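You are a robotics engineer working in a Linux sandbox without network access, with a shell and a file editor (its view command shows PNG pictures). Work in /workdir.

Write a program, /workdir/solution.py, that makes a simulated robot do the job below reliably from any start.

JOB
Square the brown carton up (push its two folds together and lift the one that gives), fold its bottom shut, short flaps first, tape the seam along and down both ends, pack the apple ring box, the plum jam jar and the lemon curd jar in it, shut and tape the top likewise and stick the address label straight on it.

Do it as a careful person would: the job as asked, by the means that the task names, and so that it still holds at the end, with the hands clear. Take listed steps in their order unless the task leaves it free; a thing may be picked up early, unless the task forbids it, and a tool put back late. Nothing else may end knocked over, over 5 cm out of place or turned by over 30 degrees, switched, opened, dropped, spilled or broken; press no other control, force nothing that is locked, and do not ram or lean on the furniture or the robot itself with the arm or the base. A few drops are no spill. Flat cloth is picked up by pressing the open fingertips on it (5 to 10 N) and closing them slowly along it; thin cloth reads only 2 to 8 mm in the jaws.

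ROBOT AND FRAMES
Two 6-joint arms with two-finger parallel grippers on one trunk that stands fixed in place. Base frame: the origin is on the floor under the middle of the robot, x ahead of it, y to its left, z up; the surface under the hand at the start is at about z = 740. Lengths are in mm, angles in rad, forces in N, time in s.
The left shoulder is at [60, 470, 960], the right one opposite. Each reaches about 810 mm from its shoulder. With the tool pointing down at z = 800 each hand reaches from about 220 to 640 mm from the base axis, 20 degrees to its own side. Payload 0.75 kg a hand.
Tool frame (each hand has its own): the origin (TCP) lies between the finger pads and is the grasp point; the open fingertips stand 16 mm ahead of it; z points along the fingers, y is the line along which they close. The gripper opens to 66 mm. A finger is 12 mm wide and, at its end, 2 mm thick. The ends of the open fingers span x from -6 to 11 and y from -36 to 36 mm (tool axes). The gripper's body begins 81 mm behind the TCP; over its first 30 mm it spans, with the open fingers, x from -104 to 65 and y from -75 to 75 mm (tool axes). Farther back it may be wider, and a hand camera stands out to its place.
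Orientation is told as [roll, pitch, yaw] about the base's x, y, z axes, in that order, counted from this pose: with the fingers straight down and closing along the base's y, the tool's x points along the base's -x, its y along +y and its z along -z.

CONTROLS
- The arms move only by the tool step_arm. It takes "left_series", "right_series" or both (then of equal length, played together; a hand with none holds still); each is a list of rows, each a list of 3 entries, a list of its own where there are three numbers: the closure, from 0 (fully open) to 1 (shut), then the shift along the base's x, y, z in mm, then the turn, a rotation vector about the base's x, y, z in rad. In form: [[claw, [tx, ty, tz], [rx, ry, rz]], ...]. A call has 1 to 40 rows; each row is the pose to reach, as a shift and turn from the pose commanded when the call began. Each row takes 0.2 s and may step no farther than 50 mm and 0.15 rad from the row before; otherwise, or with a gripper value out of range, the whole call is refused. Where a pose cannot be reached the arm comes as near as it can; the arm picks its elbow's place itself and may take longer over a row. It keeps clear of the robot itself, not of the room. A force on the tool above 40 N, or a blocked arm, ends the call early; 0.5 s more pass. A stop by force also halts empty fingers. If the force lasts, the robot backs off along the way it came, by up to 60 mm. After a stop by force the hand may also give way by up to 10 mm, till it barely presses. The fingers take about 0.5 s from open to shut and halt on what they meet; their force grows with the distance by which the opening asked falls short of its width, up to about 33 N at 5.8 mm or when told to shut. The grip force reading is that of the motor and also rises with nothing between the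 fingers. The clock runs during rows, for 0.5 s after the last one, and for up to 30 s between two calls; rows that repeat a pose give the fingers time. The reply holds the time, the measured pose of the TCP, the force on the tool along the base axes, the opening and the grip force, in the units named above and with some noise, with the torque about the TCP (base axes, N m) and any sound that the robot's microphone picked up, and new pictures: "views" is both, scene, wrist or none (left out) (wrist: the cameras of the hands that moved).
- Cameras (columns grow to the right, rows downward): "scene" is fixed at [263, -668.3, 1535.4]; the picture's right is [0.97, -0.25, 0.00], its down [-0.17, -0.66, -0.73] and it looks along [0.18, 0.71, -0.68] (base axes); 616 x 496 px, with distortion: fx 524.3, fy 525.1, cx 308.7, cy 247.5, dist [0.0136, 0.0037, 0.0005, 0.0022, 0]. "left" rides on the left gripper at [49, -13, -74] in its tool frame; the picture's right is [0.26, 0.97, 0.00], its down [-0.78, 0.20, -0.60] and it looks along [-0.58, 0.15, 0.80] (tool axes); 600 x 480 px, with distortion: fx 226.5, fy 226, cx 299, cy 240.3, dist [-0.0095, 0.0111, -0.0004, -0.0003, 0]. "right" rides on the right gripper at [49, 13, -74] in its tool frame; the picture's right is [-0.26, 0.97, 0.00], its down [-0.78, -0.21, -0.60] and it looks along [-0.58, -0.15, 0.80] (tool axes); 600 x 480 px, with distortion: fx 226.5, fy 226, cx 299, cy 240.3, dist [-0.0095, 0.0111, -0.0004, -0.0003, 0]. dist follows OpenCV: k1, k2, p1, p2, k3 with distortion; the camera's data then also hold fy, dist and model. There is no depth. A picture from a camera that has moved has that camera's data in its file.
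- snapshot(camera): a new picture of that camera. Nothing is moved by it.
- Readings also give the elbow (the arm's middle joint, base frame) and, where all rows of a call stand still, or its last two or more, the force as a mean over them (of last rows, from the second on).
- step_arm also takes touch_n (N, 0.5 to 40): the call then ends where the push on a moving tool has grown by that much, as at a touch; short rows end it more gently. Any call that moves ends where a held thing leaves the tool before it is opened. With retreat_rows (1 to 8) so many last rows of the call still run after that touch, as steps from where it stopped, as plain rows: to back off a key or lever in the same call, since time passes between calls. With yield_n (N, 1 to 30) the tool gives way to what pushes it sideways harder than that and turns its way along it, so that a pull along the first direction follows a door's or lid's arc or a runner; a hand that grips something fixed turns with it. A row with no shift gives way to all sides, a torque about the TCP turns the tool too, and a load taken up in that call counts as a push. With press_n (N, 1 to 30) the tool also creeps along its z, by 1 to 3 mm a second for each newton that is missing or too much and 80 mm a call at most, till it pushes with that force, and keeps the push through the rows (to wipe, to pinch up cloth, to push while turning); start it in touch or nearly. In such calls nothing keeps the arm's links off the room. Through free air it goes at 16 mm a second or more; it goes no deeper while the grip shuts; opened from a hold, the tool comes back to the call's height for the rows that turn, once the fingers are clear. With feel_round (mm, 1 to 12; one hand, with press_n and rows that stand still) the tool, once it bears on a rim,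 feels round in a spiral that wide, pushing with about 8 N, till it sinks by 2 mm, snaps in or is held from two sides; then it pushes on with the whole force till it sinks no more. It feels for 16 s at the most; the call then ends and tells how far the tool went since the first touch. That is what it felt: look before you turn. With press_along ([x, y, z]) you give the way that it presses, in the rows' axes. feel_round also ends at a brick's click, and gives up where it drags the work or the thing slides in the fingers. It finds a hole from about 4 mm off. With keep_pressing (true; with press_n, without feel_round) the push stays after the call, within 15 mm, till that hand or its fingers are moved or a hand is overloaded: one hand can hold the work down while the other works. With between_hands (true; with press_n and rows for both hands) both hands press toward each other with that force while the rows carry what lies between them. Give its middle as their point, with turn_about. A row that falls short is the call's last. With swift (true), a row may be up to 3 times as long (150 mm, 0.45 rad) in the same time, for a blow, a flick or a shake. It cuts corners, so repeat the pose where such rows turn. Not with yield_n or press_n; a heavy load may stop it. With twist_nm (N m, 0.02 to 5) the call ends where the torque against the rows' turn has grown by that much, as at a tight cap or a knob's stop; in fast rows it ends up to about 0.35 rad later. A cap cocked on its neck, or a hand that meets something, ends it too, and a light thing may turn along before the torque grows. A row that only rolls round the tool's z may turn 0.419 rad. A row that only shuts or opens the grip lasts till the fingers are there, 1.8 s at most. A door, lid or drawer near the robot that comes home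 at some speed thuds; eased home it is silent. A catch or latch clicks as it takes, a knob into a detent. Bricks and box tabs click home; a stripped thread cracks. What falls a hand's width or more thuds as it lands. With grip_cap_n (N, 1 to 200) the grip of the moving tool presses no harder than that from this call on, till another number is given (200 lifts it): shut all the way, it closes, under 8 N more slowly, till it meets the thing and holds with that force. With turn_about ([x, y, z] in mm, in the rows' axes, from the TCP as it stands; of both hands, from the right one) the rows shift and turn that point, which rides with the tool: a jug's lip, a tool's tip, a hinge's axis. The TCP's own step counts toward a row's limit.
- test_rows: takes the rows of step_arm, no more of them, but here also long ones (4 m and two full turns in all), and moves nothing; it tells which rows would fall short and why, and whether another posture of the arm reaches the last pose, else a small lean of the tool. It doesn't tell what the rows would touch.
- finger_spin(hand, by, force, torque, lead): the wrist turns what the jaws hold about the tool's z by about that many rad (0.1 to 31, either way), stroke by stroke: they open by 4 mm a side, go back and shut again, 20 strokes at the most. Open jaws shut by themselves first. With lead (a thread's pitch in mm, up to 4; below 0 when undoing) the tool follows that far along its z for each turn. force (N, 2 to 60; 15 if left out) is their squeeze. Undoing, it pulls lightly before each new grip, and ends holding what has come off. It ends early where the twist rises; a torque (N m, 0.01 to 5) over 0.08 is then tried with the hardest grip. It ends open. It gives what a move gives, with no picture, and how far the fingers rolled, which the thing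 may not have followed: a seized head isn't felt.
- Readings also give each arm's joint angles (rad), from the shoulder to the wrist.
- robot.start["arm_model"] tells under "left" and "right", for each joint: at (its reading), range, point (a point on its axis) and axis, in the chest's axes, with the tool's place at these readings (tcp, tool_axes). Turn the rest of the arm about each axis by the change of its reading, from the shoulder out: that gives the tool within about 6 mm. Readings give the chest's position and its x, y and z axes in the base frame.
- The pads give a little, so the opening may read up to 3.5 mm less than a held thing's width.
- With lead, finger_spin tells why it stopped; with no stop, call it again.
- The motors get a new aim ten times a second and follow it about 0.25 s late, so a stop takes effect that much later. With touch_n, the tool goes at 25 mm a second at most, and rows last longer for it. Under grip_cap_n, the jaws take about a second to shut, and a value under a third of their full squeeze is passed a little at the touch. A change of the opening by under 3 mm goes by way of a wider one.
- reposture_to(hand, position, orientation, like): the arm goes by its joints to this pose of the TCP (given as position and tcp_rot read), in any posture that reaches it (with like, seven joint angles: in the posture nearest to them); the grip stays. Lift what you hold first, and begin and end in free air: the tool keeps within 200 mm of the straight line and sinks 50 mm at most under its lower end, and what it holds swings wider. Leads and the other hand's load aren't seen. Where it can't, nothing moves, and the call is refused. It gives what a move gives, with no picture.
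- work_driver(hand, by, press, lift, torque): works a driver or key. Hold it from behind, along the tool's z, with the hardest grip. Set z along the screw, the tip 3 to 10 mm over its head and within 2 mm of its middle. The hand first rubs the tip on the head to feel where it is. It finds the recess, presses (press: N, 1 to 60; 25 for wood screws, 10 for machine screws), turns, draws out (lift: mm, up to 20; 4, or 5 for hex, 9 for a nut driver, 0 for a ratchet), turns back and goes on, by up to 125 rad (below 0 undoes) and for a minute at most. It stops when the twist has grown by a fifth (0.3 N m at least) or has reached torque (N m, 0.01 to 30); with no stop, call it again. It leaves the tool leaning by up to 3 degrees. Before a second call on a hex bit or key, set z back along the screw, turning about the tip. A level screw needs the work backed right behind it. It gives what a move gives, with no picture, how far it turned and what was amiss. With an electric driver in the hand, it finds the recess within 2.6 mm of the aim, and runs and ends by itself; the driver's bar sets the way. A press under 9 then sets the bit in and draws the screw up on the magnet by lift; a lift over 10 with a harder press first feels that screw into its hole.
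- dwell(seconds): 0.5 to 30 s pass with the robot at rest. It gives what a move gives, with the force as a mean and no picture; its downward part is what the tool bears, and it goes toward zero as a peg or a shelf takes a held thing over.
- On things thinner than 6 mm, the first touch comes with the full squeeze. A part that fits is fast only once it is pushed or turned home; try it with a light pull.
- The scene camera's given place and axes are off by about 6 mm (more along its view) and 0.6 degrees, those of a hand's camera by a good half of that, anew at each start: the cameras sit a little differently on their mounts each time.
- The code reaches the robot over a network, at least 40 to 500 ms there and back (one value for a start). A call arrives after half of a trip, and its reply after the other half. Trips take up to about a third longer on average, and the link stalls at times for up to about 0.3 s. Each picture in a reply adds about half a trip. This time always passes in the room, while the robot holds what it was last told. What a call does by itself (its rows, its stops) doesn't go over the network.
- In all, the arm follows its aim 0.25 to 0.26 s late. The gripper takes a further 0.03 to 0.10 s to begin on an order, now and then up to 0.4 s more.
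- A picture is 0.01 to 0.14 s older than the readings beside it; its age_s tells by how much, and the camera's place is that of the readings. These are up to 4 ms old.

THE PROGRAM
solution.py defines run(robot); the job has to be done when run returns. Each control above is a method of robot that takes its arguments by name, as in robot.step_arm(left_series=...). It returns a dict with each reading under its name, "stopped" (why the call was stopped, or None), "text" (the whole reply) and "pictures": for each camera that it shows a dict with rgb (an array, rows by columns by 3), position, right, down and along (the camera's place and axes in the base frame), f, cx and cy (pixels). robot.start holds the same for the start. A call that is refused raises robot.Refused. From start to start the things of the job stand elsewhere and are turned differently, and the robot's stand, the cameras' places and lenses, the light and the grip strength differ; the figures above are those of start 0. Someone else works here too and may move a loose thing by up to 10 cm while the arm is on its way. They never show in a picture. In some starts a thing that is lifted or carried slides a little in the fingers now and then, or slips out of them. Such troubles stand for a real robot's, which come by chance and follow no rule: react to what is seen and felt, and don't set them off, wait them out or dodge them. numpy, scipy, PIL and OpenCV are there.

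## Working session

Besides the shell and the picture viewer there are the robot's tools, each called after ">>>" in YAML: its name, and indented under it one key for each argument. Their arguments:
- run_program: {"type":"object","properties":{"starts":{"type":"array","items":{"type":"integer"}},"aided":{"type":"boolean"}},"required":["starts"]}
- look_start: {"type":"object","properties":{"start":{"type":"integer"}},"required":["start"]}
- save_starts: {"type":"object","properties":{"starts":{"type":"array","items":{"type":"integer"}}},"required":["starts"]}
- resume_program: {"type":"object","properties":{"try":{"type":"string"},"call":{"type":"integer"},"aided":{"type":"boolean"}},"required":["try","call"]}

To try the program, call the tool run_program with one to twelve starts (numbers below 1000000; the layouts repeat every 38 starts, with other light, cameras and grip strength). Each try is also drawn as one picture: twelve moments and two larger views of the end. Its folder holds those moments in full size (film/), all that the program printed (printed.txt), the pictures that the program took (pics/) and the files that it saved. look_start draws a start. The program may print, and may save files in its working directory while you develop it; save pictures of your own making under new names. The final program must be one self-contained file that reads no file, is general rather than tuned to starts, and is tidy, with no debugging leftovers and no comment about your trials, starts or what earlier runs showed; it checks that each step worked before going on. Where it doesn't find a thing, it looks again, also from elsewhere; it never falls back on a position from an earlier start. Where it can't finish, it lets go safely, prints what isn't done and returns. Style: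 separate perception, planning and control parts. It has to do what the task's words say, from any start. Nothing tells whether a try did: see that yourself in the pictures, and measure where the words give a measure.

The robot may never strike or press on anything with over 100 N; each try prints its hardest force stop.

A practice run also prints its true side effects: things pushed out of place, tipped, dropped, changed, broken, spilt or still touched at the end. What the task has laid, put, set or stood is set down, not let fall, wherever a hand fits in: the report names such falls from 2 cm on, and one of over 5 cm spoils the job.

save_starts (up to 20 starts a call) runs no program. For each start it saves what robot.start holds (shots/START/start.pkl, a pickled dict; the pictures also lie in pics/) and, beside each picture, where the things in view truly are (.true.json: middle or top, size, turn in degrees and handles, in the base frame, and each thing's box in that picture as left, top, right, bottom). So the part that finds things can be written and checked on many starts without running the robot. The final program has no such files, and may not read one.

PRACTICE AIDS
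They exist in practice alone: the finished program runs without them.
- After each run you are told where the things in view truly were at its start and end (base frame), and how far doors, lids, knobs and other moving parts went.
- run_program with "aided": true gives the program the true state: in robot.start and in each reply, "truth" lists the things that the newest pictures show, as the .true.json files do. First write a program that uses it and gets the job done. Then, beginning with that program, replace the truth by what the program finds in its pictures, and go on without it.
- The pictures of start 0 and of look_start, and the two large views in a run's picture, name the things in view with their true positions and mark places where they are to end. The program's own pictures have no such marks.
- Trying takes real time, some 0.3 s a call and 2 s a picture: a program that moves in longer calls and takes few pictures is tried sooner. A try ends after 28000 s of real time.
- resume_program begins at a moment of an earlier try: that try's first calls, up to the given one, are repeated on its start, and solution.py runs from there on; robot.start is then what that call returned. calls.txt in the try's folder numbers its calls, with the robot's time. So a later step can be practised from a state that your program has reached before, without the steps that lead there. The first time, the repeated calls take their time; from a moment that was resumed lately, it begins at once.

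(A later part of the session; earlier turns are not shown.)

```bash
cd /workdir; cat tmp/L; W=170 tmp/L 062 '== 5' | head -330 | cut -c1-170 | grep -v '^ *[LR] ' | head -120; ls runs/062_start10 runs/062_start10/pics | head -60
```

```text
#!/bin/bash
# L run from-pattern : compact log
f=$(ls -d /workdir/runs/$1*/log.txt | head -1)
awk -v p="$2" 'p==""||$0~p{on=1} on' $f | sed -e ':a;N;$!ba;s/\n  *T / T/g' | sed -e 's/^  */ /; s/(np.float64([0-9.]*)//; s/(0, 0, 0, 0)/O/g; s/(90, 90, 90, 90)/S/g; s/ lw=\(8[7-9]\|9[0-3]\)\b//' | cut -c1-${W:-220}
== 5 tape the bottom #206 t=407 real=0
> tape #206 t=407
 > take_gun #206 t=407
 find #210 tape gun [458 -442 9] err [ 1.1  0.1 -0.1] true [457 -442 9 769 0]
 #211 take_gun:2059 l[341 -133 927] m[2 2 -4] F[0 0 21] g66 r[430 -464 781] m[1 2 2] F[-2 -0 3] g46
 #212 take_gun:2060 l[341 -133 927] m[2 2 -4] F[0 0 20] g66 r[432 -462 752] m[-1 -0 0] F[-2 -0 3] g46
 #213 settle:1305 l[341 -133 927] m[2 2 -4] F[0 0 21] g66 r[431 -462 752] m[0 -1 0] F[2 -1 -2] g46
 #214 take_gun:2062 l[341 -133 927] m[2 2 -4] F[-0 1 21] g66 r[431 -462 752] m[1 -1 0] F[3 1 1] g22
 #215 take_gun:2064 l[341 -133 927] m[2 2 -4] F[1 1 21] g66 r[429 -460 776] m[2 -3 1] F[2 0 -10] g22
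 in hand #216 (array([-0.6, -1.1, -0.2]), array([ 1.3, -3.7, -0.7]))
 #217 take_gun:2066 l[341 -133 927] m[2 2 -4] F[-0 1 21] g66 r[430 -462 907] m[1 -1 1] F[1 -1 -4] g22
 < take_gun  [374 -142 871 -21 90] bb=90 fb=90 lb=90 rb=90 bt=5 ft=-3
 > run_tape #217 t=434 True
 in hand #220 (array([0.2, 0. , 0.1]), array([-0.4, -0.2, -0.2]))
 carton #223 24 [373 -143 -21 -3] moved [-1 -3 -0] err [-0.8 -1.2  0.5] share 0.67 n 73 (1, S, O) bb=90 fb=90 lb=90 rb=90 bt=5 ft=-3
 #224 run_tape:2141 l[341 -133 927] m[2 2 -4] F[-0 0 20] g66 r[539 -185 1033] m[1 1 5] F[8 3 -3] g22
 #225 roll_to:2111 l[341 -133 927] m[2 2 -4] F[0 0 20] g66 r[531 -180 1036] m[-0 -1 1] F[8 3 -3] g22
 #226 roll_to:2111 l[341 -133 927] m[2 2 -5] F[-0 0 21] g66 r[505 -171 1042] m[-3 3 -0] F[11 1 -3] g23
 > roll_along #226 t=457   90 6
 < roll_along 2 [374 -140 871 -21 90] bb=90 fb=90 lb=90 rb=90 bt=4 ft=-3
 #235 roll_to:2111 l[341 -133 927] m[2 2 -5] F[-1 0 20] g66 r[518 -173 1102] m[4 -6 -4] F[-6 -2 -8] g22
 #236 roll_to:2111 l[341 -133 927] m[2 2 -5] F[-0 0 21] g66 r[518 -179 1107] m[1 4 6] F[8 4 -2] g22
 in hand #237 (array([0.8, 0.4, 2.8]), array([ 0.9, -3.5,  0.2]))
 #238 roll_to:2111 l[341 -133 927] m[2 2 -5] F[-0 0 20] g66 r[493 -166 1112] m[2 -1 1] F[6 4 -1] g22
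 #239 roll_to:2111 l[341 -133 927] m[2 2 -4] F[-0 0 21] g66 r[499 -169 1103] m[-1 -2 -6] F[1 0 12] g22
 > roll_along #239 t=476   0 13
 < roll_along 3 [374 -140 871 -21 90] bb=90 fb=90 lb=90 rb=90 bt=3 ft=-3
 > step_aside #246 t=486
 #247 step_aside:2130 l[339 -133 951] m[4 3 1] F[0 -1 -3] g66 r[446 -152 1104] m[-0 2 -7] F[4 1 10] g22
 #248 step_aside:2132 l[386 -82 959] m[-1 0 -3] F[0 -0 1] g0 r[446 -152 1104] m[0 1 -7] F[4 1 7] g22
 #249 step_aside:2133 l[385 -82 927] m[-0 0 -7] F[1 -0 21] g0 r[446 -151 1104] m[0 1 -6] F[4 1 8] g22
 < step_aside  [374 -138 871 -21 90] bb=90 fb=90 lb=90 rb=90 bt=3 ft=-3
 > roll_along #249 t=493   0 12
 txt #268 heard: snap, rip
 < roll_along 2 [374 -138 871 -21 90] bb=90 fb=90 lb=90 rb=90 bt=3 ft=-3
 #274 roll_to:2111 l[385 -82 927] m[-0 1 -7] F[-0 0 22] g0 r[237 -72 1093] m[8 2 6] F[0 -0 -3] g22
 #275 roll_to:2111 l[385 -82 927] m[-0 1 -7] F[0 0 22] g0 r[186 -50 1080] m[-9 3 0] F[1 -4 -5] g22
 #276 roll_to:2111 l[385 -82 927] m[-0 1 -7] F[-0 0 22] g0 r[142 -36 1030] m[-2 4 -0] F[1 -3 -4] g22
 in hand #277 (array([ 0.4,  0.3, -0.6]), array([-0.9,  0.3, -0. ]))
 #278 roll_to:2111 l[386 -82 927] m[-0 1 -7] F[0 -1 22] g0 r[163 -40 1035] m[-1 -0 3] F[-7 8 -4] g22
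 > roll_along #278 t=540   -90 6
 < roll_along 2 [374 -138 871 -21 90] bb=90 fb=90 lb=90 rb=90 bt=2 ft=-3
 #287 roll_to:2111 l[386 -82 927] m[-1 1 -7] F[0 0 22] g0 r[155 -35 1012] m[0 -4 -4] F[-1 3 -5] g23
 txt #288 heard: snap
 #288 run_tape:2167 l[386 -82 927] m[-1 1 -7] F[-0 1 23] g0 r[152 -37 1114] m[-2 1 0] F[0 1 -7] g23
 < run_tape False [374 -138 871 -21 90] bb=90 fb=90 lb=90 rb=90 bt=2 ft=-3
 > run_tape #288 t=556 False
 in hand #290 (array([0.6, 1.1, 2. ]), array([-1.3, -1.2,  1.4]))
 carton #293 24 [373 -137 -22 -1] moved [0 6 -1] err [-1.6  1.9 -1.5] share 0.72 n 98 (1, S, O) bb=90 fb=90 lb=90 rb=90 bt=2
 #294 run_tape:2141 l[386 -82 927] m[-1 1 -7] F[-0 1 22] g0 r[540 -183 1034] m[-1 3 6] F[8 4 -3] g22
 #295 roll_to:2111 l[386 -82 927] m[-1 1 -7] F[-1 1 23] g0 r[531 -179 1039] m[0 1 1] F[8 2 -4] g22
 #296 roll_to:2111 l[386 -82 927] m[-0 1 -7] F[-1 -0 22] g0 r[505 -167 1044] m[-1 2 0] F[12 1 -3] g22
 > roll_along #296 t=572   90 6
 < roll_along 3 [374 -138 871 -21 90] bb=90 fb=90 lb=90 rb=90 bt=2
 #305 roll_to:2111 l[385 -82 927] m[-0 1 -7] F[0 1 22] g0 r[516 -169 1105] m[6 -6 -5] F[-6 -2 -8] g22
 #306 roll_to:2111 l[386 -82 927] m[-0 1 -7] F[-0 1 22] g0 r[516 -174 1111] m[3 1 4] F[9 4 -1] g22
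 in hand #307 (array([ 1.5, -1.4,  0.9]), array([ 2.2,  0.8, -1.6]))
 #308 roll_to:2111 l[386 -82 927] m[-0 1 -7] F[-0 -0 22] g0 r[494 -163 1116] m[0 1 0] F[8 4 -1] g22
 #309 roll_to:2111 l[386 -82 927] m[-1 1 -7] F[0 -1 21] g0 r[499 -165 1106] m[-2 -3 -7] F[2 1 12] g22
 > roll_along #309 t=590   0 13
 < roll_along 3 [374 -138 871 -21 90] bb=90 fb=90 lb=90 rb=90 bt=2
 > roll_along #316 t=600   0 12
 < roll_along 8 [374 -138 871 -21 90] bb=90 fb=90 lb=90 rb=90 bt=2
 #341 roll_to:2111 l[385 -82 927] m[-0 1 -7] F[-1 0 22] g0 r[246 -63 1094] m[2 3 8] F[0 -2 -4] g22
 #342 roll_to:2111 l[385 -82 927] m[-0 1 -7] F[-1 -1 22] g0 r[189 -39 1084] m[-11 3 -1] F[0 -5 -6] g22
 #343 roll_to:2111 l[385 -82 927] m[-0 1 -7] F[-0 0 22] g0 r[145 -23 1031] m[-4 4 1] F[2 -5 -4] g22
 in hand #344 (array([0.4, 0.8, 0.3]), array([-1.2,  1. ,  0. ]))
 #345 roll_to:2111 l[386 -82 927] m[-0 1 -7] F[-0 0 22] g0 r[164 -28 1037] m[-2 -0 4] F[-6 6 -4] g22
 > roll_along #345 t=647   -90 6
 < roll_along 2 [374 -138 871 -20 90] bb=90 fb=90 lb=90 rb=90 bt=2
 txt #354 heard: snap
 #354 roll_to:2111 l[386 -82 927] m[-1 1 -7] F[-0 -1 22] g0 r[186 -38 1015] m[-3 1 -1] F[-5 7 -6] g23
 #355 roll_to:2111 l[386 -82 927] m[-0 1 -7] F[-1 0 22] g0 r[156 -25 1015] m[-2 -2 -4] F[1 -6 -5] g23
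 #356 run_tape:2167 l[386 -82 927] m[-0 1 -7] F[-1 -0 22] g0 r[150 -24 1118] m[-1 -1 -1] F[0 1 -7] g23
 < run_tape True [374 -138 871 -20 90] bb=90 fb=90 lb=90 rb=90 bt=2
 #357 tape:2045 l[384 -21 989] m[1 0 2] F[4 -5 -1] g0 r[150 -24 1118] m[0 -1 -1] F[0 2 -5] g23
 > put_gun_back #357 t=668
 #360 put_gun_ba:2088 l[383 -20 992] m[2 -1 -1] F[2 -2 -0] g0 r[426 -462 778] m[0 -1 2] F[-2 -0 -1] g22
 in hand #361 (array([-0.5, -0.8,  0.9]), array([-0.5, -1.2, -0.8]))
 #362 put_gun_ba:2091 l[383 -19 992] m[2 -2 -1] F[3 -2 -0] g0 r[426 -461 769] m[1 -4 1] F[-2 -0 -0] g22
 #363 lower:1288 l[383 -19 992] m[3 -2 -1] F[2 -2 -0] g0 r[426 -464 759] m[1 0 1] F[-1 1 0] g22
 #364 lower:1292 l[383 -19 992] m[3 -2 -2] F[0 -2 -1] g0 r[426 -465 757] m[1 1 0] F[-1 0 0] g22
 #365 lower:1292 l[383 -19 992] m[3 -2 -2] F[2 -2 -1] g0 r[427 -466 757] m[0 2 -4] F[-8 1 25] g22
 #366 put_gun_ba:2093 l[383 -20 993] m[2 -1 -2] F[2 -0 0] g0 r[427 -467 758] m[-0 5 -4] F[-11 0 37] g46
 #367 put_gun_ba:2095 l[383 -20 993] m[2 -1 -2] F[2 -2 -1] g0 r[430 -466 845] m[-3 3 -2] F[2 -0 -4] g46
 find #369 tape gun [460 -444 8] err [1.3 0.4 0.2] true [459 -444 8 769 0]
 < put_gun_back  [374 -138 871 -20 90] bb=90 fb=90 lb=90 rb=90
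 carton #374 24 [373 -136 -21 -2] moved [0 0 1] err [-1.5  1.3 -0.5] share 0.84 n 300 (1, S, O) bb=90 fb=90 lb=90 rb=90
< tape  [374 -138 871 -20 90] bb=90 fb=90 lb=90 rb=90
== 6 lay the carton down #374 t=708 real=505
> roll #374 t=708
 > centre_carton #374 t=708 45
 carton #377 24 [373 -136 -21 -2] moved [-0 -0 -0] err [-1.6  1.3 -0.5] share 0.84 n 302 (1, S, O) bb=90 fb=90 lb=90 rb=90
 < centre_carton  [374 -138 871 -20 90] bb=90 fb=90 lb=90 rb=90
 carton #386 24 [372 -137 -21 -2] moved [-0 -0 0] err [-2.   0.8 -0.5] share 0.69 n 152 (1, S, O) bb=90 fb=90 lb=90 rb=90
 #387 roll:1861 l[404 -42 887] m[-1 0 -2] F[-3 3 2] g53 r[332 -229 885] m[0 1 0] F[0 -0 3] g53
 #388 roll:1863 l[401 -55 888] m[-4 -3 -3] F[-3 4 1] g53 r[339 -213 887] m[-1 1 -1] F[-3 -5 -2] g52
 #389 roll:1864 l[403 -56 888] m[-6 -2 -3] F[2 10 2] g53 r[340 -212 887] m[-1 1 -1] F[-6 -10 -3] g53
 #390 roll:1872 l[409 -34 895] m[-2 -4 -0] F[-5 14 1] g53 r[405 -204 892] m[2 2 3] F[-5 -11 -0] g53
 #391 roll:1876 l[411 -36 892] m[-4 -2 -5] F[0 11 1] g53 r[407 -206 884] m[0 4 3] F[0 -12 1] g53
 #392 roll:1876 l[408 -34 879] m[-1 -4 0] F[2 8 2] g53 r[405 -204 878] m[2 2 1] F[1 -8 2] g53
 #393 roll:1876 l[407 -34 870] m[-0 -4 1] F[-3 13 1] g53 r[404 -204 869] m[3 2 2] F[0 -8 2] g53
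 #394 roll:1876 l[408 -35 863] m[-1 -3 -0] F[1 10 3] g53 r[404 -205 862] m[3 3 1] F[1 -9 2] g53
 #395 roll:1876 l[409 -35 860] m[-2 -3 -5] F[-0 12 4] g53 r[405 -205 856] m[2 3 -1] F[-1 -12 6] g53
 #396 roll:1876 l[411 -37 858] m[-4 -1 -11] F[-1 12 10] g53 r[408 -206 851] m[-1 4 -4] F[1 -10 8] g53
 #397 roll:1882 l[409 -36 858] m[-2 -2 -6] F[0 1 -0] g53 r[406 -207 851] m[1 5 1] F[3 -1 -3] g53
 #398 leave_wall:1889 l[405 -11 849] m[2 1 3] F[4 -4 -3] g53 r[405 -231 852] m[2 1 -0] F[4 2 -2] g53
 #399 leave_wall:1889 l[395 33 919] m[2 2 3] F[5 -3 -2] g53 r[394 -276 921] m[3 1 1] F[0 -0 -2] g53
< roll  [392 -121 850 -1 92] bb=90 fb=90 lb=90 rb=90
== 7 stand the carton upright #399 t=760 real=565
> roll #399 t=760
 carton #402 24 [390 -121 -1 2] moved [-2 -1 -1] err [-3.   0.1 -0. ] share 0.80 n 272 (2, S, O) bb=90 fb=90 lb=90 rb=90
 carton #407 24 [390 -122 -1 2] moved [0 -1 -0] err [-2.8 -0.6 -0.1] share 0.69 n 214 (2, S, O) bb=90 fb=90 lb=90 rb=90
 #408 roll:1861 l[373 -17 902] m[0 -0 -2] F[-1 2 3] g53 r[370 -226 900] m[0 0 -0] F[-1 -1 3] g53
 #409 roll:1863 l[375 -37 901] m[-3 -3 -1] F[-3 5 1] g53 r[375 -208 899] m[-4 4 1] F[-2 -4 2] g53
 #410 roll:1864 l[376 -37 901] m[-4 -2 -1] F[-2 12 3] g53 r[376 -207 899] m[-5 4 1] F[-2 -10 4] g53
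 #411 roll:1872 l[444 -61 850] m[-2 -2 0] F[-6 16 1] g53 r[443 -231 847] m[-1 4 3] F[-4 -10 -0] g53
 #412 roll:1876 l[444 -60 843] m[-2 -3 -1] F[-1 9 1] g53 r[441 -231 839] m[1 4 3] F[-0 -8 0] g53
 #413 roll:1876 l[443 -60 835] m[-1 -3 -1] F[0 8 2] g53 r[441 -230 832] m[1 3 2] F[1 -10 1] g53
 #414 roll:1876 l[443 -59 825] m[-1 -4 1] F[-0 10 2] g53 r[441 -230 824] m[1 3 2] F[2 -8 0] g53
runs/062_start10:
calls.txt
film
film.png
log.txt
pics
printed.txt
solution.py
state.pkl
views.pkl

runs/062_start10/pics:
240_scene.json
240_scene.png
243_scene.json
243_scene.png
244_right.json
244_right.png
250_right.json
250_right.png
255_right.json
255_right.png
256_scene.json
256_scene.png
257_left.json
257_left.png
258_right.json
258_right.png
273_right.json
273_right.png
315_right.json
315_right.png
329_right.json
329_right.png
330_scene.json
330_scene.png
331_left.json
331_left.png
332_right.json
332_right.png
346_right.json
346_right.png
385_right.json
385_right.png
403_right.json
403_right.png
410_scene.json
410_scene.png
411_right.json
411_right.png
414_scene.json
414_scene.png
415_left.json
415_left.png
416_right.json
416_right.png
417_scene.json
417_scene.png
418_left.json
418_left.png
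```

View /workdir/runs/062_start10/film.png

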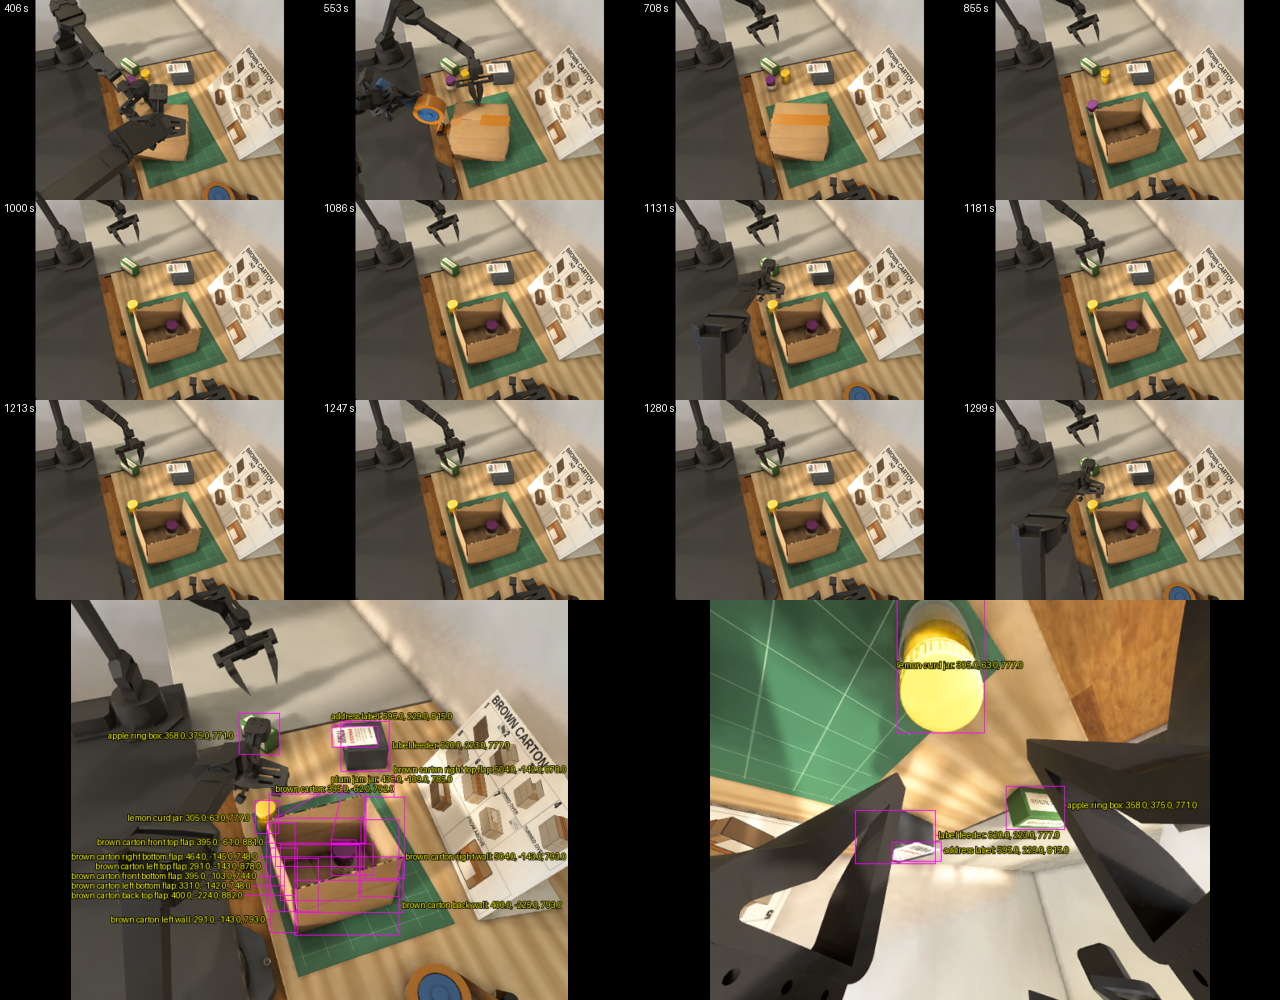

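```bash
cd /workdir; cat src/6_job.py
```

```text
# =============================================================================
# The job
# =============================================================================

EVERY_WAY = np.ones(3)


def require(condition, complaint):
    if not condition:
        raise Trouble(complaint)


class Job:
    """The steps of the job, and the looks and moves that they share."""

    def __init__(self, robot):
        self.body = Body(robot)
        self.left, self.right = self.body.arms.values()
        self.scene = None
        self.in_hand = None    # the gun's pose in the right tool's frame, while it is held

    def steps(self):
        return [("find the things", self.survey),
                ("make room for the carton", self.make_room),
                ("square the carton up", self.square_up),
                ("stand the carton bottom up", self.roll),
                ("fold the bottom shut", self.fold_shut),
                ("tape the bottom", self.tape),
                ("lay the carton down", self.roll),
                ("stand the carton upright", self.roll),
                ("pack the goods", self.pack_goods),
                ("fold the top shut", self.fold_shut),
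                ("tape the top", self.tape),
                ("stick the label on", self.stick_label)]

    # ---- looking ------------------------------------------------------------

    def travel(self, arm, pose, *without, **options):
        self.body.travel(arm, pose, self.scene.solids(*without), **options)

    def space(self, arm, *without, closure=None):
        return self.body.space(arm, self.scene.solids(*without), closure)

    def pictures(self, *arms):
        return [self.body.snapshot(name) for name in ["scene"] + [arm.hand for arm in arms]]

    def rest(self, arm):
        """Bring a hand out of the way, to where its camera has the work in view."""
        side = -arm.chain.sign
        pose = viewpoint(vec(340, 290 if side > 0 else -430, 1090), vec(420, -115 + 170 * side, 800), 90 * side)
        self.travel(arm, pose, flipped=False, closure=0)

    def tour(self, arm, target, count, solids=None):
        """Pictures of a target from different sides."""
        solids = solids or self.scene.solids()
        options = [option for distance in (330, 400)
                   for option in viewpoints(self.body.space(arm, solids, 0), target, distance, (8, 25, 42))]
        for _, pose in varied(options, arm.goal, count) if options else ():
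            try:
                self.body.travel(arm, pose, solids, False, 0)
            except Unreachable:
                continue
            yield self.body.snapshot(arm.hand)

    def survey(self):
        """Calibrate the arms and cameras on the mat, and find the things round it."""
        mat = rough_mat([self.body.snapshot("scene")])
        if mat is None:
            mat = rough_mat(self.pictures(self.left, self.right))
        require(mat is not None, "the mat is not in view")
        self.scene = Scene(mat)
        unknown = [slab(0, 1000, -1200, 600, 830), slab(mat[0] + 200, 1000, mat[1] - 300, mat[1] + 300, 1005)]
        self.rest(self.right)
        views = []
        for count in (6, 4):
            for arm in self.left, self.right:
                views += self.tour(arm, level(mat, MAT), count, unknown)
                views += self.tour(arm, level(mat - Y * 340 * arm.chain.sign, 780), 1, unknown)
                self.rest(arm)
            views += self.pictures(self.left, self.right)
            errors, self.scene.mat, marks = calibrate(views, mat)
            good = [view.name for view, found in zip(views, marks) if found > 60]
            if min(good.count(hand) for hand in HANDS) >= 5:
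                break
        else:
            raise Trouble("the cameras could not be calibrated")
        self.body.calibrate(errors)
        for name in (FLAT_CARTON, GUN, LABEL, *GOODS):
            self.search(name, views)

    def search(self, name, views):
        """Find a thing anywhere on its part of the table, looking from more sides if need be."""
        side = {FLAT_CARTON: 0, GUN: -1}.get(name, 1)
        middle = self.scene.mat + Y * 330 * side
        place = find(views, name, middle, 230 if side > 0 else 160, self.scene.mat)
        if place is None:
            arm = self.left if side > 0 else self.right
            self.rest(self.body.other(arm))
            views = list(self.tour(arm, level(middle, 780), 3))
            self.rest(arm)
            place = find(views + self.pictures(), name, middle, 300, self.scene.mat)
        require(place is not None, f"the {name} is not to be seen")
        self.scene.places[name] = place

    def look_again(self, name, *arms):
        """Find a thing anew from where the hands are; tells how far it is from where it was."""
        before, views = self.scene.places[name], self.pictures(*arms)
        place = find(views, name, level(before, 0), 25, self.scene.mat)
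        if place is None:
            self.search(name, views)
            return np.inf
        self.scene.places[name] = place
        turned = wrapped(place[2] - before[2], 180) if len(KINDS[name].yaws) > 1 else 0
        return norm(np.r_[place[:2] - before[:2], turned])

    def look_at_carton(self, *arms, free=(), held=False):
        """Find the opened carton anew and tell how far it went; free hands may be moved for that.

        A carton that a hand holds cannot have gone far, so it keeps its place if it is hard to see.
        """
        before, views, best = self.scene.carton, self.pictures(*arms), (0, None)
        for span, arm in [(24, None), (45 if held else 120, None)] + [(120, arm) for arm in free]:
            if arm:
                views = list(self.tour(arm, before.middle, 2))
                self.rest(arm)
                views += self.pictures()
            carton, found = find_carton(views, before, span)
            best = max(best, (found.share * (found.count > 40), carton), key=lambda option: option[0])
            if best[0] > (0.5 if span < 40 else 0.46):
                break
        if best[0] > 0.41:
            self.scene.carton = best[1]
        else:
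            require(held, "the carton is not to be seen as it should be")
        return norm(np.subtract(self.scene.carton[:3], before[:3]))

    # ---- moving the goods ---------------------------------------------------

    def spaces(self, closure=0):
        return {arm.hand: self.space(arm, closure=closure) for arm in (self.left, self.right)}

    def pick(self, arm, name, toward, hold):
        """Take one of the goods up; False if it has to be planned anew."""
        place = self.scene.places[name]
        self.rest(self.body.other(arm))
        self.travel(arm, moved(grasp(name, place, toward, hold), Z * 70), flipped=False, closure=0, margin=20)
        if self.look_again(name, arm) > 12:
            return False
        place = self.scene.places[name]
        if name == APPLES:
            toward += wrapped(place[2] - toward, 180)
        pose = grasp(name, place, toward, hold)
        arm.go(moved(pose, Z * 30), step=14)
        arm.settle(1)
        arm.go(pose, step=6)
        arm.grip(1)
        thing = solid(name, place)
        along = [-32, 0, 32] if name == APPLES else [0]
        balls = [[*(thing.centre + thing.R[:, 0] * s - pose.p) @ pose.R, 44] for s in along]
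        arm.carry(0.15, (thing.centre - pose.p) @ pose.R, balls, ZERO)
        arm.go(moved(grasp(name, place, toward, hold), Z * 30), step=8)
        if not 40 < arm.gap < 56:
            arm.let_go()
            arm.grip(0)
            arm.shift(Z * 40)
            self.look_again(name, arm)
            return False
        del self.scene.places[name]
        return True

    def carry(self, arm, pose, height):
        """Carry what is held to a pose, in straight lines by way of a height if that can be done."""
        space = self.space(arm)
        for extra, drawn_in in itertools.product((0, 50), (0, 40, 80)):
            way = [Pose(level(p + unit(FLAT * (arm.chain.shoulder - p)) * drawn_in, height + extra), R)
                   for p, R in (arm.aim, pose)]
            if space.bend_for([arm.aim] + way + [pose], -30, [False]) is False and space.bend_for(way, 8, [False]) is False:
                return arm.go(*way, pose, step=20)
        return self.travel(arm, pose, flipped=False, margin=15)

    def move(self, name, plan):
        """Move one of the goods on the table, unless it is not where the plan takes it to be."""
        arm = self.body.arms[plan.hand]
        if not self.pick(arm, name, plan.start_heading, plan.hold):
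            return
        on_mat = (np.abs(plan.place - self.scene.mat)[:2] < MAT_HALF + 10).all()
        pose = moved(grasp(name, plan.place, plan.end_heading, plan.hold._replace(cant=0)), Z * 2 * on_mat)
        self.carry(arm, moved(pose, Z * 25), 895)
        arm.settle(1.5, 1)
        arm.let_go()
        arm.go(pose, step=5)
        arm.grip(0)
        arm.shift(Z * 70, step=12)
        self.scene.places[name] = plan.place
        self.look_again(name, arm)
        self.rest(arm)

    def pack_goods(self):
        """Pack with the right hand; the left one brings what is beyond its reach."""
        scene = self.scene
        for attempt in range(20):
            waiting = [name for name in GOODS if name in scene.places]
            if not waiting:
                return
            self.centre_carton(30)
            spaces = self.spaces()
            ready = {name: grasp_headings(scene, spaces[RIGHT], name, scene.places[name], PACKING_HOLD)
                     for name in waiting}
            name = next((name for name in waiting if ready[name]), None)
            if name is None:
                waiting.sort(key=lambda name: norm(scene.places[name][:2] - (310, 60)))
                plans = ((name, planner(scene, spaces, name))
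                         for planner in (plan_relay, plan_parking) for name in waiting)
                name, plan = next((item for item in plans if item[1]), (None, None))
                require(plan, f"the {waiting[0]} is out of reach")
                self.move(name, plan)
            elif self.pick(self.right, name, ready[name][0], PACKING_HOLD):
                second_jar = name != APPLES and not {JAM, CURD} & set(scene.places)
                self.put_in(name, -1 if name == APPLES else 1, -1 if second_jar else 1)
        raise Trouble("the goods could not be picked up")

    def put_in(self, name, end, side):
        """Set what the right hand holds down in the carton, toward an end and a side."""
        arm = self.right

        def over(inward, height):
            return in_carton(self.scene.carton, name, end, side, inward, height)

        self.carry(arm, over(20, 190), 1000)
        if self.look_at_carton(self.left, arm) > 1:
            arm.go(over(20, 190))
        arm.settle(1.5, 1)
        arm.go(over(12, 60), step=14)
        arm.go(over(0, 15), step=8)
        arm.let_go()
        arm.go(over(0, -2), step=4)
        arm.grip(0, hold=2, least=4)
        arm.go(over(4, 30), step=6)
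        arm.go(over(19, 150), step=15)
        arm.shift(Z * 30)

    # ---- squaring -----------------------------------------------------------

    def make_room(self):
        """Move the goods that are in the way, and slide the flat carton to where both hands reach it."""
        scene = self.scene
        for attempt in range(14):
            place, room = plan_squaring(scene, self.spaces(0.4))
            require(room, "there is no room to square the carton")
            hindering = [name for name in GOODS
                         if hinders(name, scene.places[name], room, 3) or in_the_way(scene, name, scene.places[name])]
            if hindering:
                plans = ((name, plan_parking(scene, self.spaces(), name, room)) for name in hindering)
                name, plan = next((item for item in plans if item[1]), (None, None))
                require(plan, f"the {hindering[0]} cannot be moved out of the way")
                self.move(name, plan)
            elif place is scene.places[FLAT_CARTON]:
                return
            else:
                self.slide_flat_carton(place)
        raise Trouble("the flat carton is out of reach")

    def slide_flat_carton(self, goal):
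        def on_top(place, height):
            return tip(level(place, 754 + height), lean(heading(place[2] + 180), 12))

        arm, start = self.right, self.scene.places[FLAT_CARTON]
        self.rest(self.left)
        self.travel(arm, on_top(start, 60), flipped=False, closure=0)
        if self.look_again(FLAT_CARTON, self.left, arm) > 12:
            return
        start = self.scene.places[FLAT_CARTON]
        arm.go(on_top(start, 8), step=15)
        arm.go(on_top(start, 0), push=-Z * 7, least=4)
        pull = unit_rows(level(goal - start, 0)) * 2.5
        for share in (0.3, 0.6, 0.85, 1):
            arm.go(on_top(start + (goal - start) * share, 0), push=pull - Z * 7, step=6, least=3, learn=FLAT)
        arm.go(Pose(arm.pose.p - arm.trim, arm.aim.R), push=ZERO, least=3)
        arm.shift(Z * 120)
        self.scene.places[FLAT_CARTON] = goal
        self.rest(arm)
        self.look_again(FLAT_CARTON, self.left, arm)

    def square_up(self):
        """Open the flat carton past square, so that it springs back to it, and leave it on a short wall."""
        body, scene, left, right = self.body, self.scene, self.left, self.right

        def squeeze(crease, u, opened, rocked, force, *tilts):
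            *poses, line = squeezing(crease, u, opened, rocked, tilts)
            body.go({LEFT: poses[:1], RIGHT: poses[1:]}, {LEFT: line * force, RIGHT: -line * force}, step=10)

        for height, force in (0, 16), (1.5, 17), (-1.5, 18), (3, 19), (0, 20), (-3, 20):
            self.make_room()
            for arm, pose in zip((left, right), at_folds(scene.places[FLAT_CARTON], 16, 70)):
                self.travel(arm, pose, flipped=False, closure=0.4, margin=15)
            if self.look_again(FLAT_CARTON, left, right) > 8:
                continue
            place = scene.places[FLAT_CARTON]
            u = heading(place[2])
            crease = level(place, MAT) + u * 25
            self.lift_fold(place, 6.8 + height, force)
            squeeze(crease, u, 35, 3, 11, 15, 40)
            if 355 < norm(left.tip - right.tip) < 373:
                break
            body.go({LEFT: [at_folds(place, 3, 0)[0]], RIGHT: [at_folds(place, 2, 9)[1]]}, step=8)
            body.go({hand: [pose] for hand, pose in zip(HANDS, at_folds(place, 14, 10))},
                    {LEFT: ZERO, RIGHT: ZERO}, least=3)
            body.go({hand: [pose] for hand, pose in zip(HANDS, at_folds(place, 16, 70))})
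        else:
            raise Trouble("the fold does not give")
        del scene.places[FLAT_CARTON]
        for stage in (50, 10, 9, 18, 35), (70, 27, 7, 23, 35), (100, 43, 6, 42, 38), (135, 58, 8, 58, 46):
            squeeze(crease, u, *stage)
        require(norm(left.tip - right.tip) < 185, "the carton slipped from between the hands")
< truncated lines 317-472 >
...t.trim = left.trim * FLAT
        body.go({LEFT: [at_near_flap(carton, 95)], RIGHT: [at_far_flap(carton, 24, 55)]},
                {LEFT: -Z * 20, RIGHT: ZERO}, step=4)
        self.set_flaps({NEAR_FLAP: 103, FAR_FLAP: None})
        require(left.tip[2] < carton.rim[2] + 5, "the near flap is not down")
        right.shift(e * 18 + Z * 20, step=10)

    def fold_far_flap(self):
        """Fold the far flap with one right finger; the other one comes to rest on the near flap."""
        left, right = self.left, self.right
        self.look_at_carton(left, right, held=True)
        carton = self.scene.carton
        e = carton.e
        right.trim = ZERO
        for clear in 22, 10:
            right.go(moved(at_far_flap(carton, 14), e * clear), step=8, learn=EVERY_WAY)
        for angle in 16, 30, 44, 58, 72, 84:
            right.go(at_far_flap(carton, angle), push=-3 * (e * cos(angle) + Z * sin(angle)),
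                     step=8, learn=EVERY_WAY, most=12)
        right.trim = right.trim * FLAT
        right.go(at_far_flap(carton, 95), push=-Z * 18, step=4, least=3)
        self.set_flaps({FAR_FLAP: 103})
        require(right.tip[2] < carton.rim[2] + 5, "the far flap is not down")
        left.go(moved(left.aim, Z * 35 - e * 30), push=ZERO, step=8)
        left.shift(Z * 40 - e * 70)

    def fold_left_flap(self):
        """Push the left flap over with one finger, which then stays on it, and draw the right hand out."""
        body, left, right = self.body, self.left, self.right

        def over(angle, radius):
            return at_left_flap(self.scene.carton, angle, radius)

        n = self.scene.carton.n
        self.travel(left, moved(over(0, 66), n * 30 + Z * 20), flipped=False, closure=0, margin=15)
        self.look_at_carton(left, right, held=True)
        left.go(moved(over(0, 66), n * 10), step=10, learn=EVERY_WAY)
        for angle in 2, 16, 32, 48, 62:
            if angle == 48:
                self.set_flaps({LEFT_FLAP: None})
                self.look_at_carton(left, right, held=True)
            body.go({LEFT: [over(angle, 66 - angle / 12)], RIGHT: [right.aim]},
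                    {LEFT: -n * 4 * cos(angle) - Z * 5, RIGHT: n * 2.5 * cos(angle) - Z * 18}, step=8)
            left.trim = np.clip(left.trim + 0.6 * left.miss(), -15, 15)
        require(norm(left.miss()) < 20, "the left flap does not fold")
        body.go({LEFT: [over(*stage) for stage in ((68, 60), (74, 59), (80, 58), (86, 57))],
                 RIGHT: [moved(right.aim, Z * up - n * back) for up, back in ((20, 15), (45, 19), (72, 22), (100, 25))]},
                {LEFT: -Z * 8, RIGHT: ZERO}, step=7)
        left.trim = left.trim * FLAT
        left.go(over(90, 57), push=-Z * 20, least=3)
        self.set_flaps({NEAR_FLAP: None, FAR_FLAP: None, LEFT_FLAP: 93})
        require(left.tip[2] < self.scene.carton.rim[2] + 45, "the left flap is not down")

    def fold_right_flap(self):
        right = self.right

        def over(angle, inward):
            c = self.scene.carton
            return tip(behind_flap(c.rim - c.n * (106 - inward), c.n, 66, angle), lean(c.n, 35))

        n = self.scene.carton.n
        self.travel(right, moved(over(0, 0), -n * 31 + Z * 4), flipped=False, closure=0.4)
        self.look_at_carton(self.left, right, held=True)
        for stage in (0, 0), (15, 3), (30, 5), (45, 5), (60, 5):
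            right.go(over(*stage), push=n * 3 - Z * 2, step=8, learn=EVERY_WAY, most=15)
        for angle in 75, 88:
            right.go(over(angle, 5), push=-Z * 6, step=8, learn=EVERY_WAY, most=15)
        require(right.tip[2] < self.scene.carton.rim[2] + 15, "the right flap is not down")
        self.set_flaps(dict(enumerate(SHUT)))

    def hand_over(self):
        """Put the left fingertips on both long flaps, near the robot, and free the right hand."""
        left, right = self.left, self.right
        self.look_at_carton(left, right, held=True)
        carton = self.scene.carton
        n, R = carton.n, lean(heading(carton.yaw - 35), 50)
        point = carton.rim - carton.e * 32 - n * 2 + Z * 8
        left.trim = ZERO
        left.go(moved(left.aim, Z * 75 + n * 25), push=ZERO, step=12)
        above = tip(point + n * 45 + Z * 85, R)
        left.go(steeper_between(left.aim, above), above)
        for aside, up in (28, 56), (12, 28), (0, 5):
            left.go(tip(point + n * aside + Z * up, R), push=-Z * 3, step=8, learn=EVERY_WAY)
        left.trim = left.trim * FLAT
        left.go(tip(point - Z * 4, R), push=-Z * 22, least=3)
        right.go(moved(right.aim, Z * 80 - n * 40), push=ZERO, step=12)
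        require(left.tip[2] < carton.rim[2] + 16, "the long flaps are not down")

    # ---- taping -------------------------------------------------------------

    def tape(self):
        self.take_gun()
        for attempt in range(3):
            if self.run_tape(attempt == 0):
                break
        else:
            raise Trouble("the tape does not run unbroken from end to end")
        self.left.go(moved(self.left.aim, vec(0, 60, 70)), push=ZERO)
        self.put_gun_back()
        self.rest(self.left)
        self.rest(self.right)
        self.look_at_carton(self.left, self.right)

    def take_gun(self):
        arm = self.right
        for attempt in range(5):
            pose = compose(lying_gun(self.scene.places[GUN]), GUN_GRIP)
            self.travel(arm, moved(pose, Z * 80), flipped=False, closure=0.3, margin=20)
            if self.look_again(GUN, arm) > 12:
                continue
            pose = compose(lying_gun(self.scene.places[GUN]), GUN_GRIP)
            arm.go(moved(pose, Z * 30), step=12, learn=EVERY_WAY)
            arm.go(pose, step=8)
            arm.settle(1)
            arm.grip(1)
            self.hold_gun(inverse(GUN_GRIP))
            arm.shift(Z * 25, step=6)
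            if 15 < arm.gap < 30 and self.look_at_gun():
                return arm.shift(Z * 130, step=15)
            self.put_gun_back()
        raise Trouble("the tape gun could not be picked up")

    def hold_gun(self, in_hand):
        balls = np.array([(34, 10, 0, 58), (*ROLLER, 30), (100, -35, 0, 30), (-130, -16, 0, 22), (-90, -16, 0, 22)])
        balls[:, :3] = in_hand.p + balls[:, :3] @ in_hand.R.T
        self.in_hand = in_hand
        self.right.carry(0.3, in_hand.p + in_hand.R @ vec(30, -5, 0), balls, in_hand.p + in_hand.R @ ROLLER)

    def look_at_gun(self):
        """Measure how the gun sits in the hand; False if it is not to be seen there."""
        in_hand = find_in_hand(self.body.snapshot(RIGHT), GUN_LINES, self.in_hand)
        if in_hand is not None:
            self.hold_gun(in_hand)
        return in_hand is not None

    def put_gun_back(self):
        arm = self.right
        gun = lying_gun(self.scene.places[GUN])
        if norm(compose(arm.pose, self.in_hand).p - gun.p) > 50:
            self.travel(arm, compose(moved(gun, Z * 100), inverse(self.in_hand)), GUN, flipped=False)
            arm.go(compose(moved(gun, Z * 30), inverse(self.in_hand)), step=15)
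        self.look_at_gun()
        pose = compose(gun, inverse(self.in_hand))
        arm.go(moved(pose, Z * 20), learn=EVERY_WAY)
        arm.lower(pose)
        arm.grip(0.3)
        self.in_hand = None
        arm.shift(Z * 90, step=15)
        require(self.look_again(GUN, arm) < 30, "the tape gun is not back in its place")

    def roller_at(self, along, up, slant):
        """Pose that has the roller's axis that far along the seam and above it."""
        carton = self.scene.carton
        R = gun_axes(carton, slant)
        return compose(Pose(carton.rim + carton.e * along + Z * (2 + up) - R @ ROLLER, R), inverse(self.in_hand))

    def roll_to(self, along, up, slant, facing=None, force=0, drag=0, **options):
        """Move the roller, pressing on a face whose normal is that far from the upright."""
        arm, carton = self.right, self.scene.carton
        normal = ZERO if facing is None else carton.e * sin(facing) + Z * cos(facing)
        load = normal * force - np.cross(normal, carton.n) * drag
        across = gun_axes(carton, slant) @ unit(vec(36, 180, 0))
        give = 0.55 * load + 2.9 * across * (across @ load)
        arm.go(moved(self.roller_at(along, up, slant), -give), push=-load, **{"step": 5, **options})
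        miss = arm.miss()
        miss = miss - normal * (normal @ miss) if facing in (None, 0, 90, -90) else carton.n * (carton.n @ miss)
        arm.trim = np.clip(arm.trim + 0.7 * miss, -15, 15)

    def roll_along(self, start, end, facing, force):
        """Roll from one place (along, up, slant) to another; tells how many lengths of tape were heard.

        The roller halts every few millimetres, since tape sticks badly under one that keeps moving.
        """
        heard = len(self.body.sounds)
        for place in np.linspace(start, end, 2 + int(norm(np.subtract(end, start)[:2]) / 6.5))[1:]:
            self.roll_to(*place, facing, force, 2)
        return self.body.sounds[heard:].count("rip")

    def step_aside(self):
        """Move the left fingertips from the seam to the left flap's crease."""
        left, carton = self.left, self.scene.carton
        aside = tip(carton.rim + carton.n * 62 - carton.e * 10 + Z * 2, lean(heading(carton.yaw - 75), 50))
        left.go(moved(left.aim, Z * 30), push=ZERO, least=2)
        left.trim = ZERO
        left.go(steeper_between(left.aim, moved(aside, Z * 35)), moved(aside, Z * 35), closure=1, step=15, learn=FLAT)
        left.go(aside, push=-Z * 22, step=8)

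    def run_tape(self, left_on_seam):
        """Lay tape up the far wall, along the seam and down the near wall; True if it went on in one piece."""
        arm, sounds, roll_to, roll_along = self.right, self.body.sounds, self.roll_to, self.roll_along
        self.travel(arm, self.roller_at(145, 30, 0), GUN, flipped=False, margin=20)
        require(self.look_at_gun(), "the tape gun is not in the hand")
        self.look_at_carton(self.left, arm, held=True)
        arm.go(self.roller_at(135, -50, 0), step=10, learn=EVERY_WAY)
        roll_to(126, -50, 0)
        sounds.clear()
        roll_to(120.5, -50, 0, 90, 6, least=4, hold=3)
        up_far_wall = roll_along((120.5, -50, 0), (120.5, -4, 0), 90, 6)
        roll_to(121, 8, 0, 90, 1, 2, least=3)
        roll_to(118, 24, -2, least=3)
        require(self.look_at_gun(), "the tape gun is not in the hand")
        roll_to(98, 22, -4, least=3)
        roll_to(98, 12, -4, 0, 12, least=3)
        roll_along((98, 12, -4), (56, 12, -6), 0, 13)
        if left_on_seam:
            require("rip" in sounds, "the tape does not stick")
            self.step_aside()
        roll_along((56, 12, -6), (-94, 12, -10), 0, 12)
        roll_to(-108, 13, -22, 0, 5, 2, least=3)
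        roll_to(-130, 10, -42, least=3)
        roll_to(-132, -10, -58, least=3)
        require(self.look_at_gun(), "the tape gun is not in the hand")
        roll_to(-120.5, -10, -58, -90, 6, 2, least=4)
        down_near_wall = roll_along((-120.5, -10, -58), (-120.5, -56, -59), -90, 6)
        whole = "snap" not in sounds
        for stage in (-120.5, -56, -50), (-120.5, -56, -44), (-121.5, -56, -38):
            if "snap" not in sounds:
                roll_to(*stage, -90, 6)
        roll_to(-145, -56, -46)
        arm.go(self.roller_at(-150, 50, -46), step=10)
        return whole and (min(up_far_wall, down_near_wall) > 0 or not left_on_seam)

    # ---- labelling ----------------------------------------------------------

    def label_way(self, pitch, aside):
        """Poses that take the label off its feeder."""
        place = self.scene.places[LABEL]
        u = heading(place[2])
        grip = label_grip(level(place, 815) - u * 40, u, pitch, aside)
        return [moved(grip, -u * back + Z * up) for back, up in
                ((50, 15), (28, 0), (0, 0), (15, 3), (40, 8), (80, 18), (105, 70))]

    def stick_label(self):
        body, scene, left, right = self.body, self.scene, self.left, self.right
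        self.centre_carton(25)
        self.rest(right)
        for attempt in range(4):
            space = self.space(left, LABEL, closure=0.6)
            plans = [(pitch, aside) for aside in (-20, -30, -10, -40, 0) for pitch in (12, 17, 22)]
            plan = next((plan for plan in plans if space.bend_for(self.label_way(*plan), 6, [True])), None)
            require(plan, "the label is out of reach")
            self.travel(left, self.label_way(*plan)[0], flipped=True, closure=0.6, margin=15)
            if self.look_again(LABEL, right) < 8:
                break
        _, near, grip, *pulls = self.label_way(*plan)
        left.go(near, step=8)
        left.settle()
        left.go(grip, step=6)
        left.settle()
        left.grip(1)
        left.go(*pulls, step=6)

        def over(along, up):
            c = scene.carton
            return label_grip(c.rim + c.n * 41 + c.e * along + Z * (2 + up), c.e, 17, plan[1])

        self.travel(left, over(-28, 75), flipped=True)
        self.look_at_carton(right)
        left.go(over(-28, 70))
        left.settle(1)
        for stage in (-29, 50), (-34, 35), (-38, 20), (-40, 11):
            left.go(over(*stage), step=5, learn=EVERY_WAY)
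        carton = scene.carton

        def dab(along, aside=0):
            pose = tip(carton.rim + carton.n * (41 + aside) + carton.e * along + Z * 2, lean(carton.n, 20))
            right.go(moved(pose, Z * 14), step=12, learn=FLAT)
            right.go(pose, push=-Z * 8, step=4, least=3)
            right.go(moved(pose, Z * 14), push=ZERO, least=2)

        self.travel(right, tip(carton.rim + carton.n * 41 + carton.e * 42 + Z * 40, lean(carton.n, 20)), closure=1)
        dab(42)
        dab(10)
        left.grip(0.85, hold=3)
        left.shift(-carton.e * 8 + Z, -carton.e * 25 + Z * 5, step=4)
        left.shift(-carton.e * 5 + Z * 60 + carton.n * 50)
        self.rest(left)
        for along, aside in (-20, 0), (-48, 24), (-48, -24), (48, -24), (48, 24):
            dab(along, aside)
        right.shift(Z * 60)
        self.rest(right)

    def give_up(self):
        """Put down what is held and draw both hands back, as far as that can be done."""
        def lift(arm):
            arm.go(moved(arm.pose, Z * 60), push=ZERO, step=10)

        moves = [lambda: lift(self.right), lambda: lift(self.left), lambda: self.in_hand and self.put_gun_back(),
                 lambda: self.rest(self.right), lambda: self.rest(self.left)]
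        for move in moves if self.scene else ():
            try:
                move()
            except (Trouble, self.body.robot.Refused):
                continue


def run(robot):
    job = Job(robot)
    steps = job.steps()
    for i, (_, step) in enumerate(steps):
        try:
            step()
        except (Trouble, robot.Refused) as trouble:
            print(f"Stopped: {trouble}. Not done: {', '.join(what for what, _ in steps[i:])}.")
            return job.give_up()
    print("The carton is packed, taped and labelled.")
```

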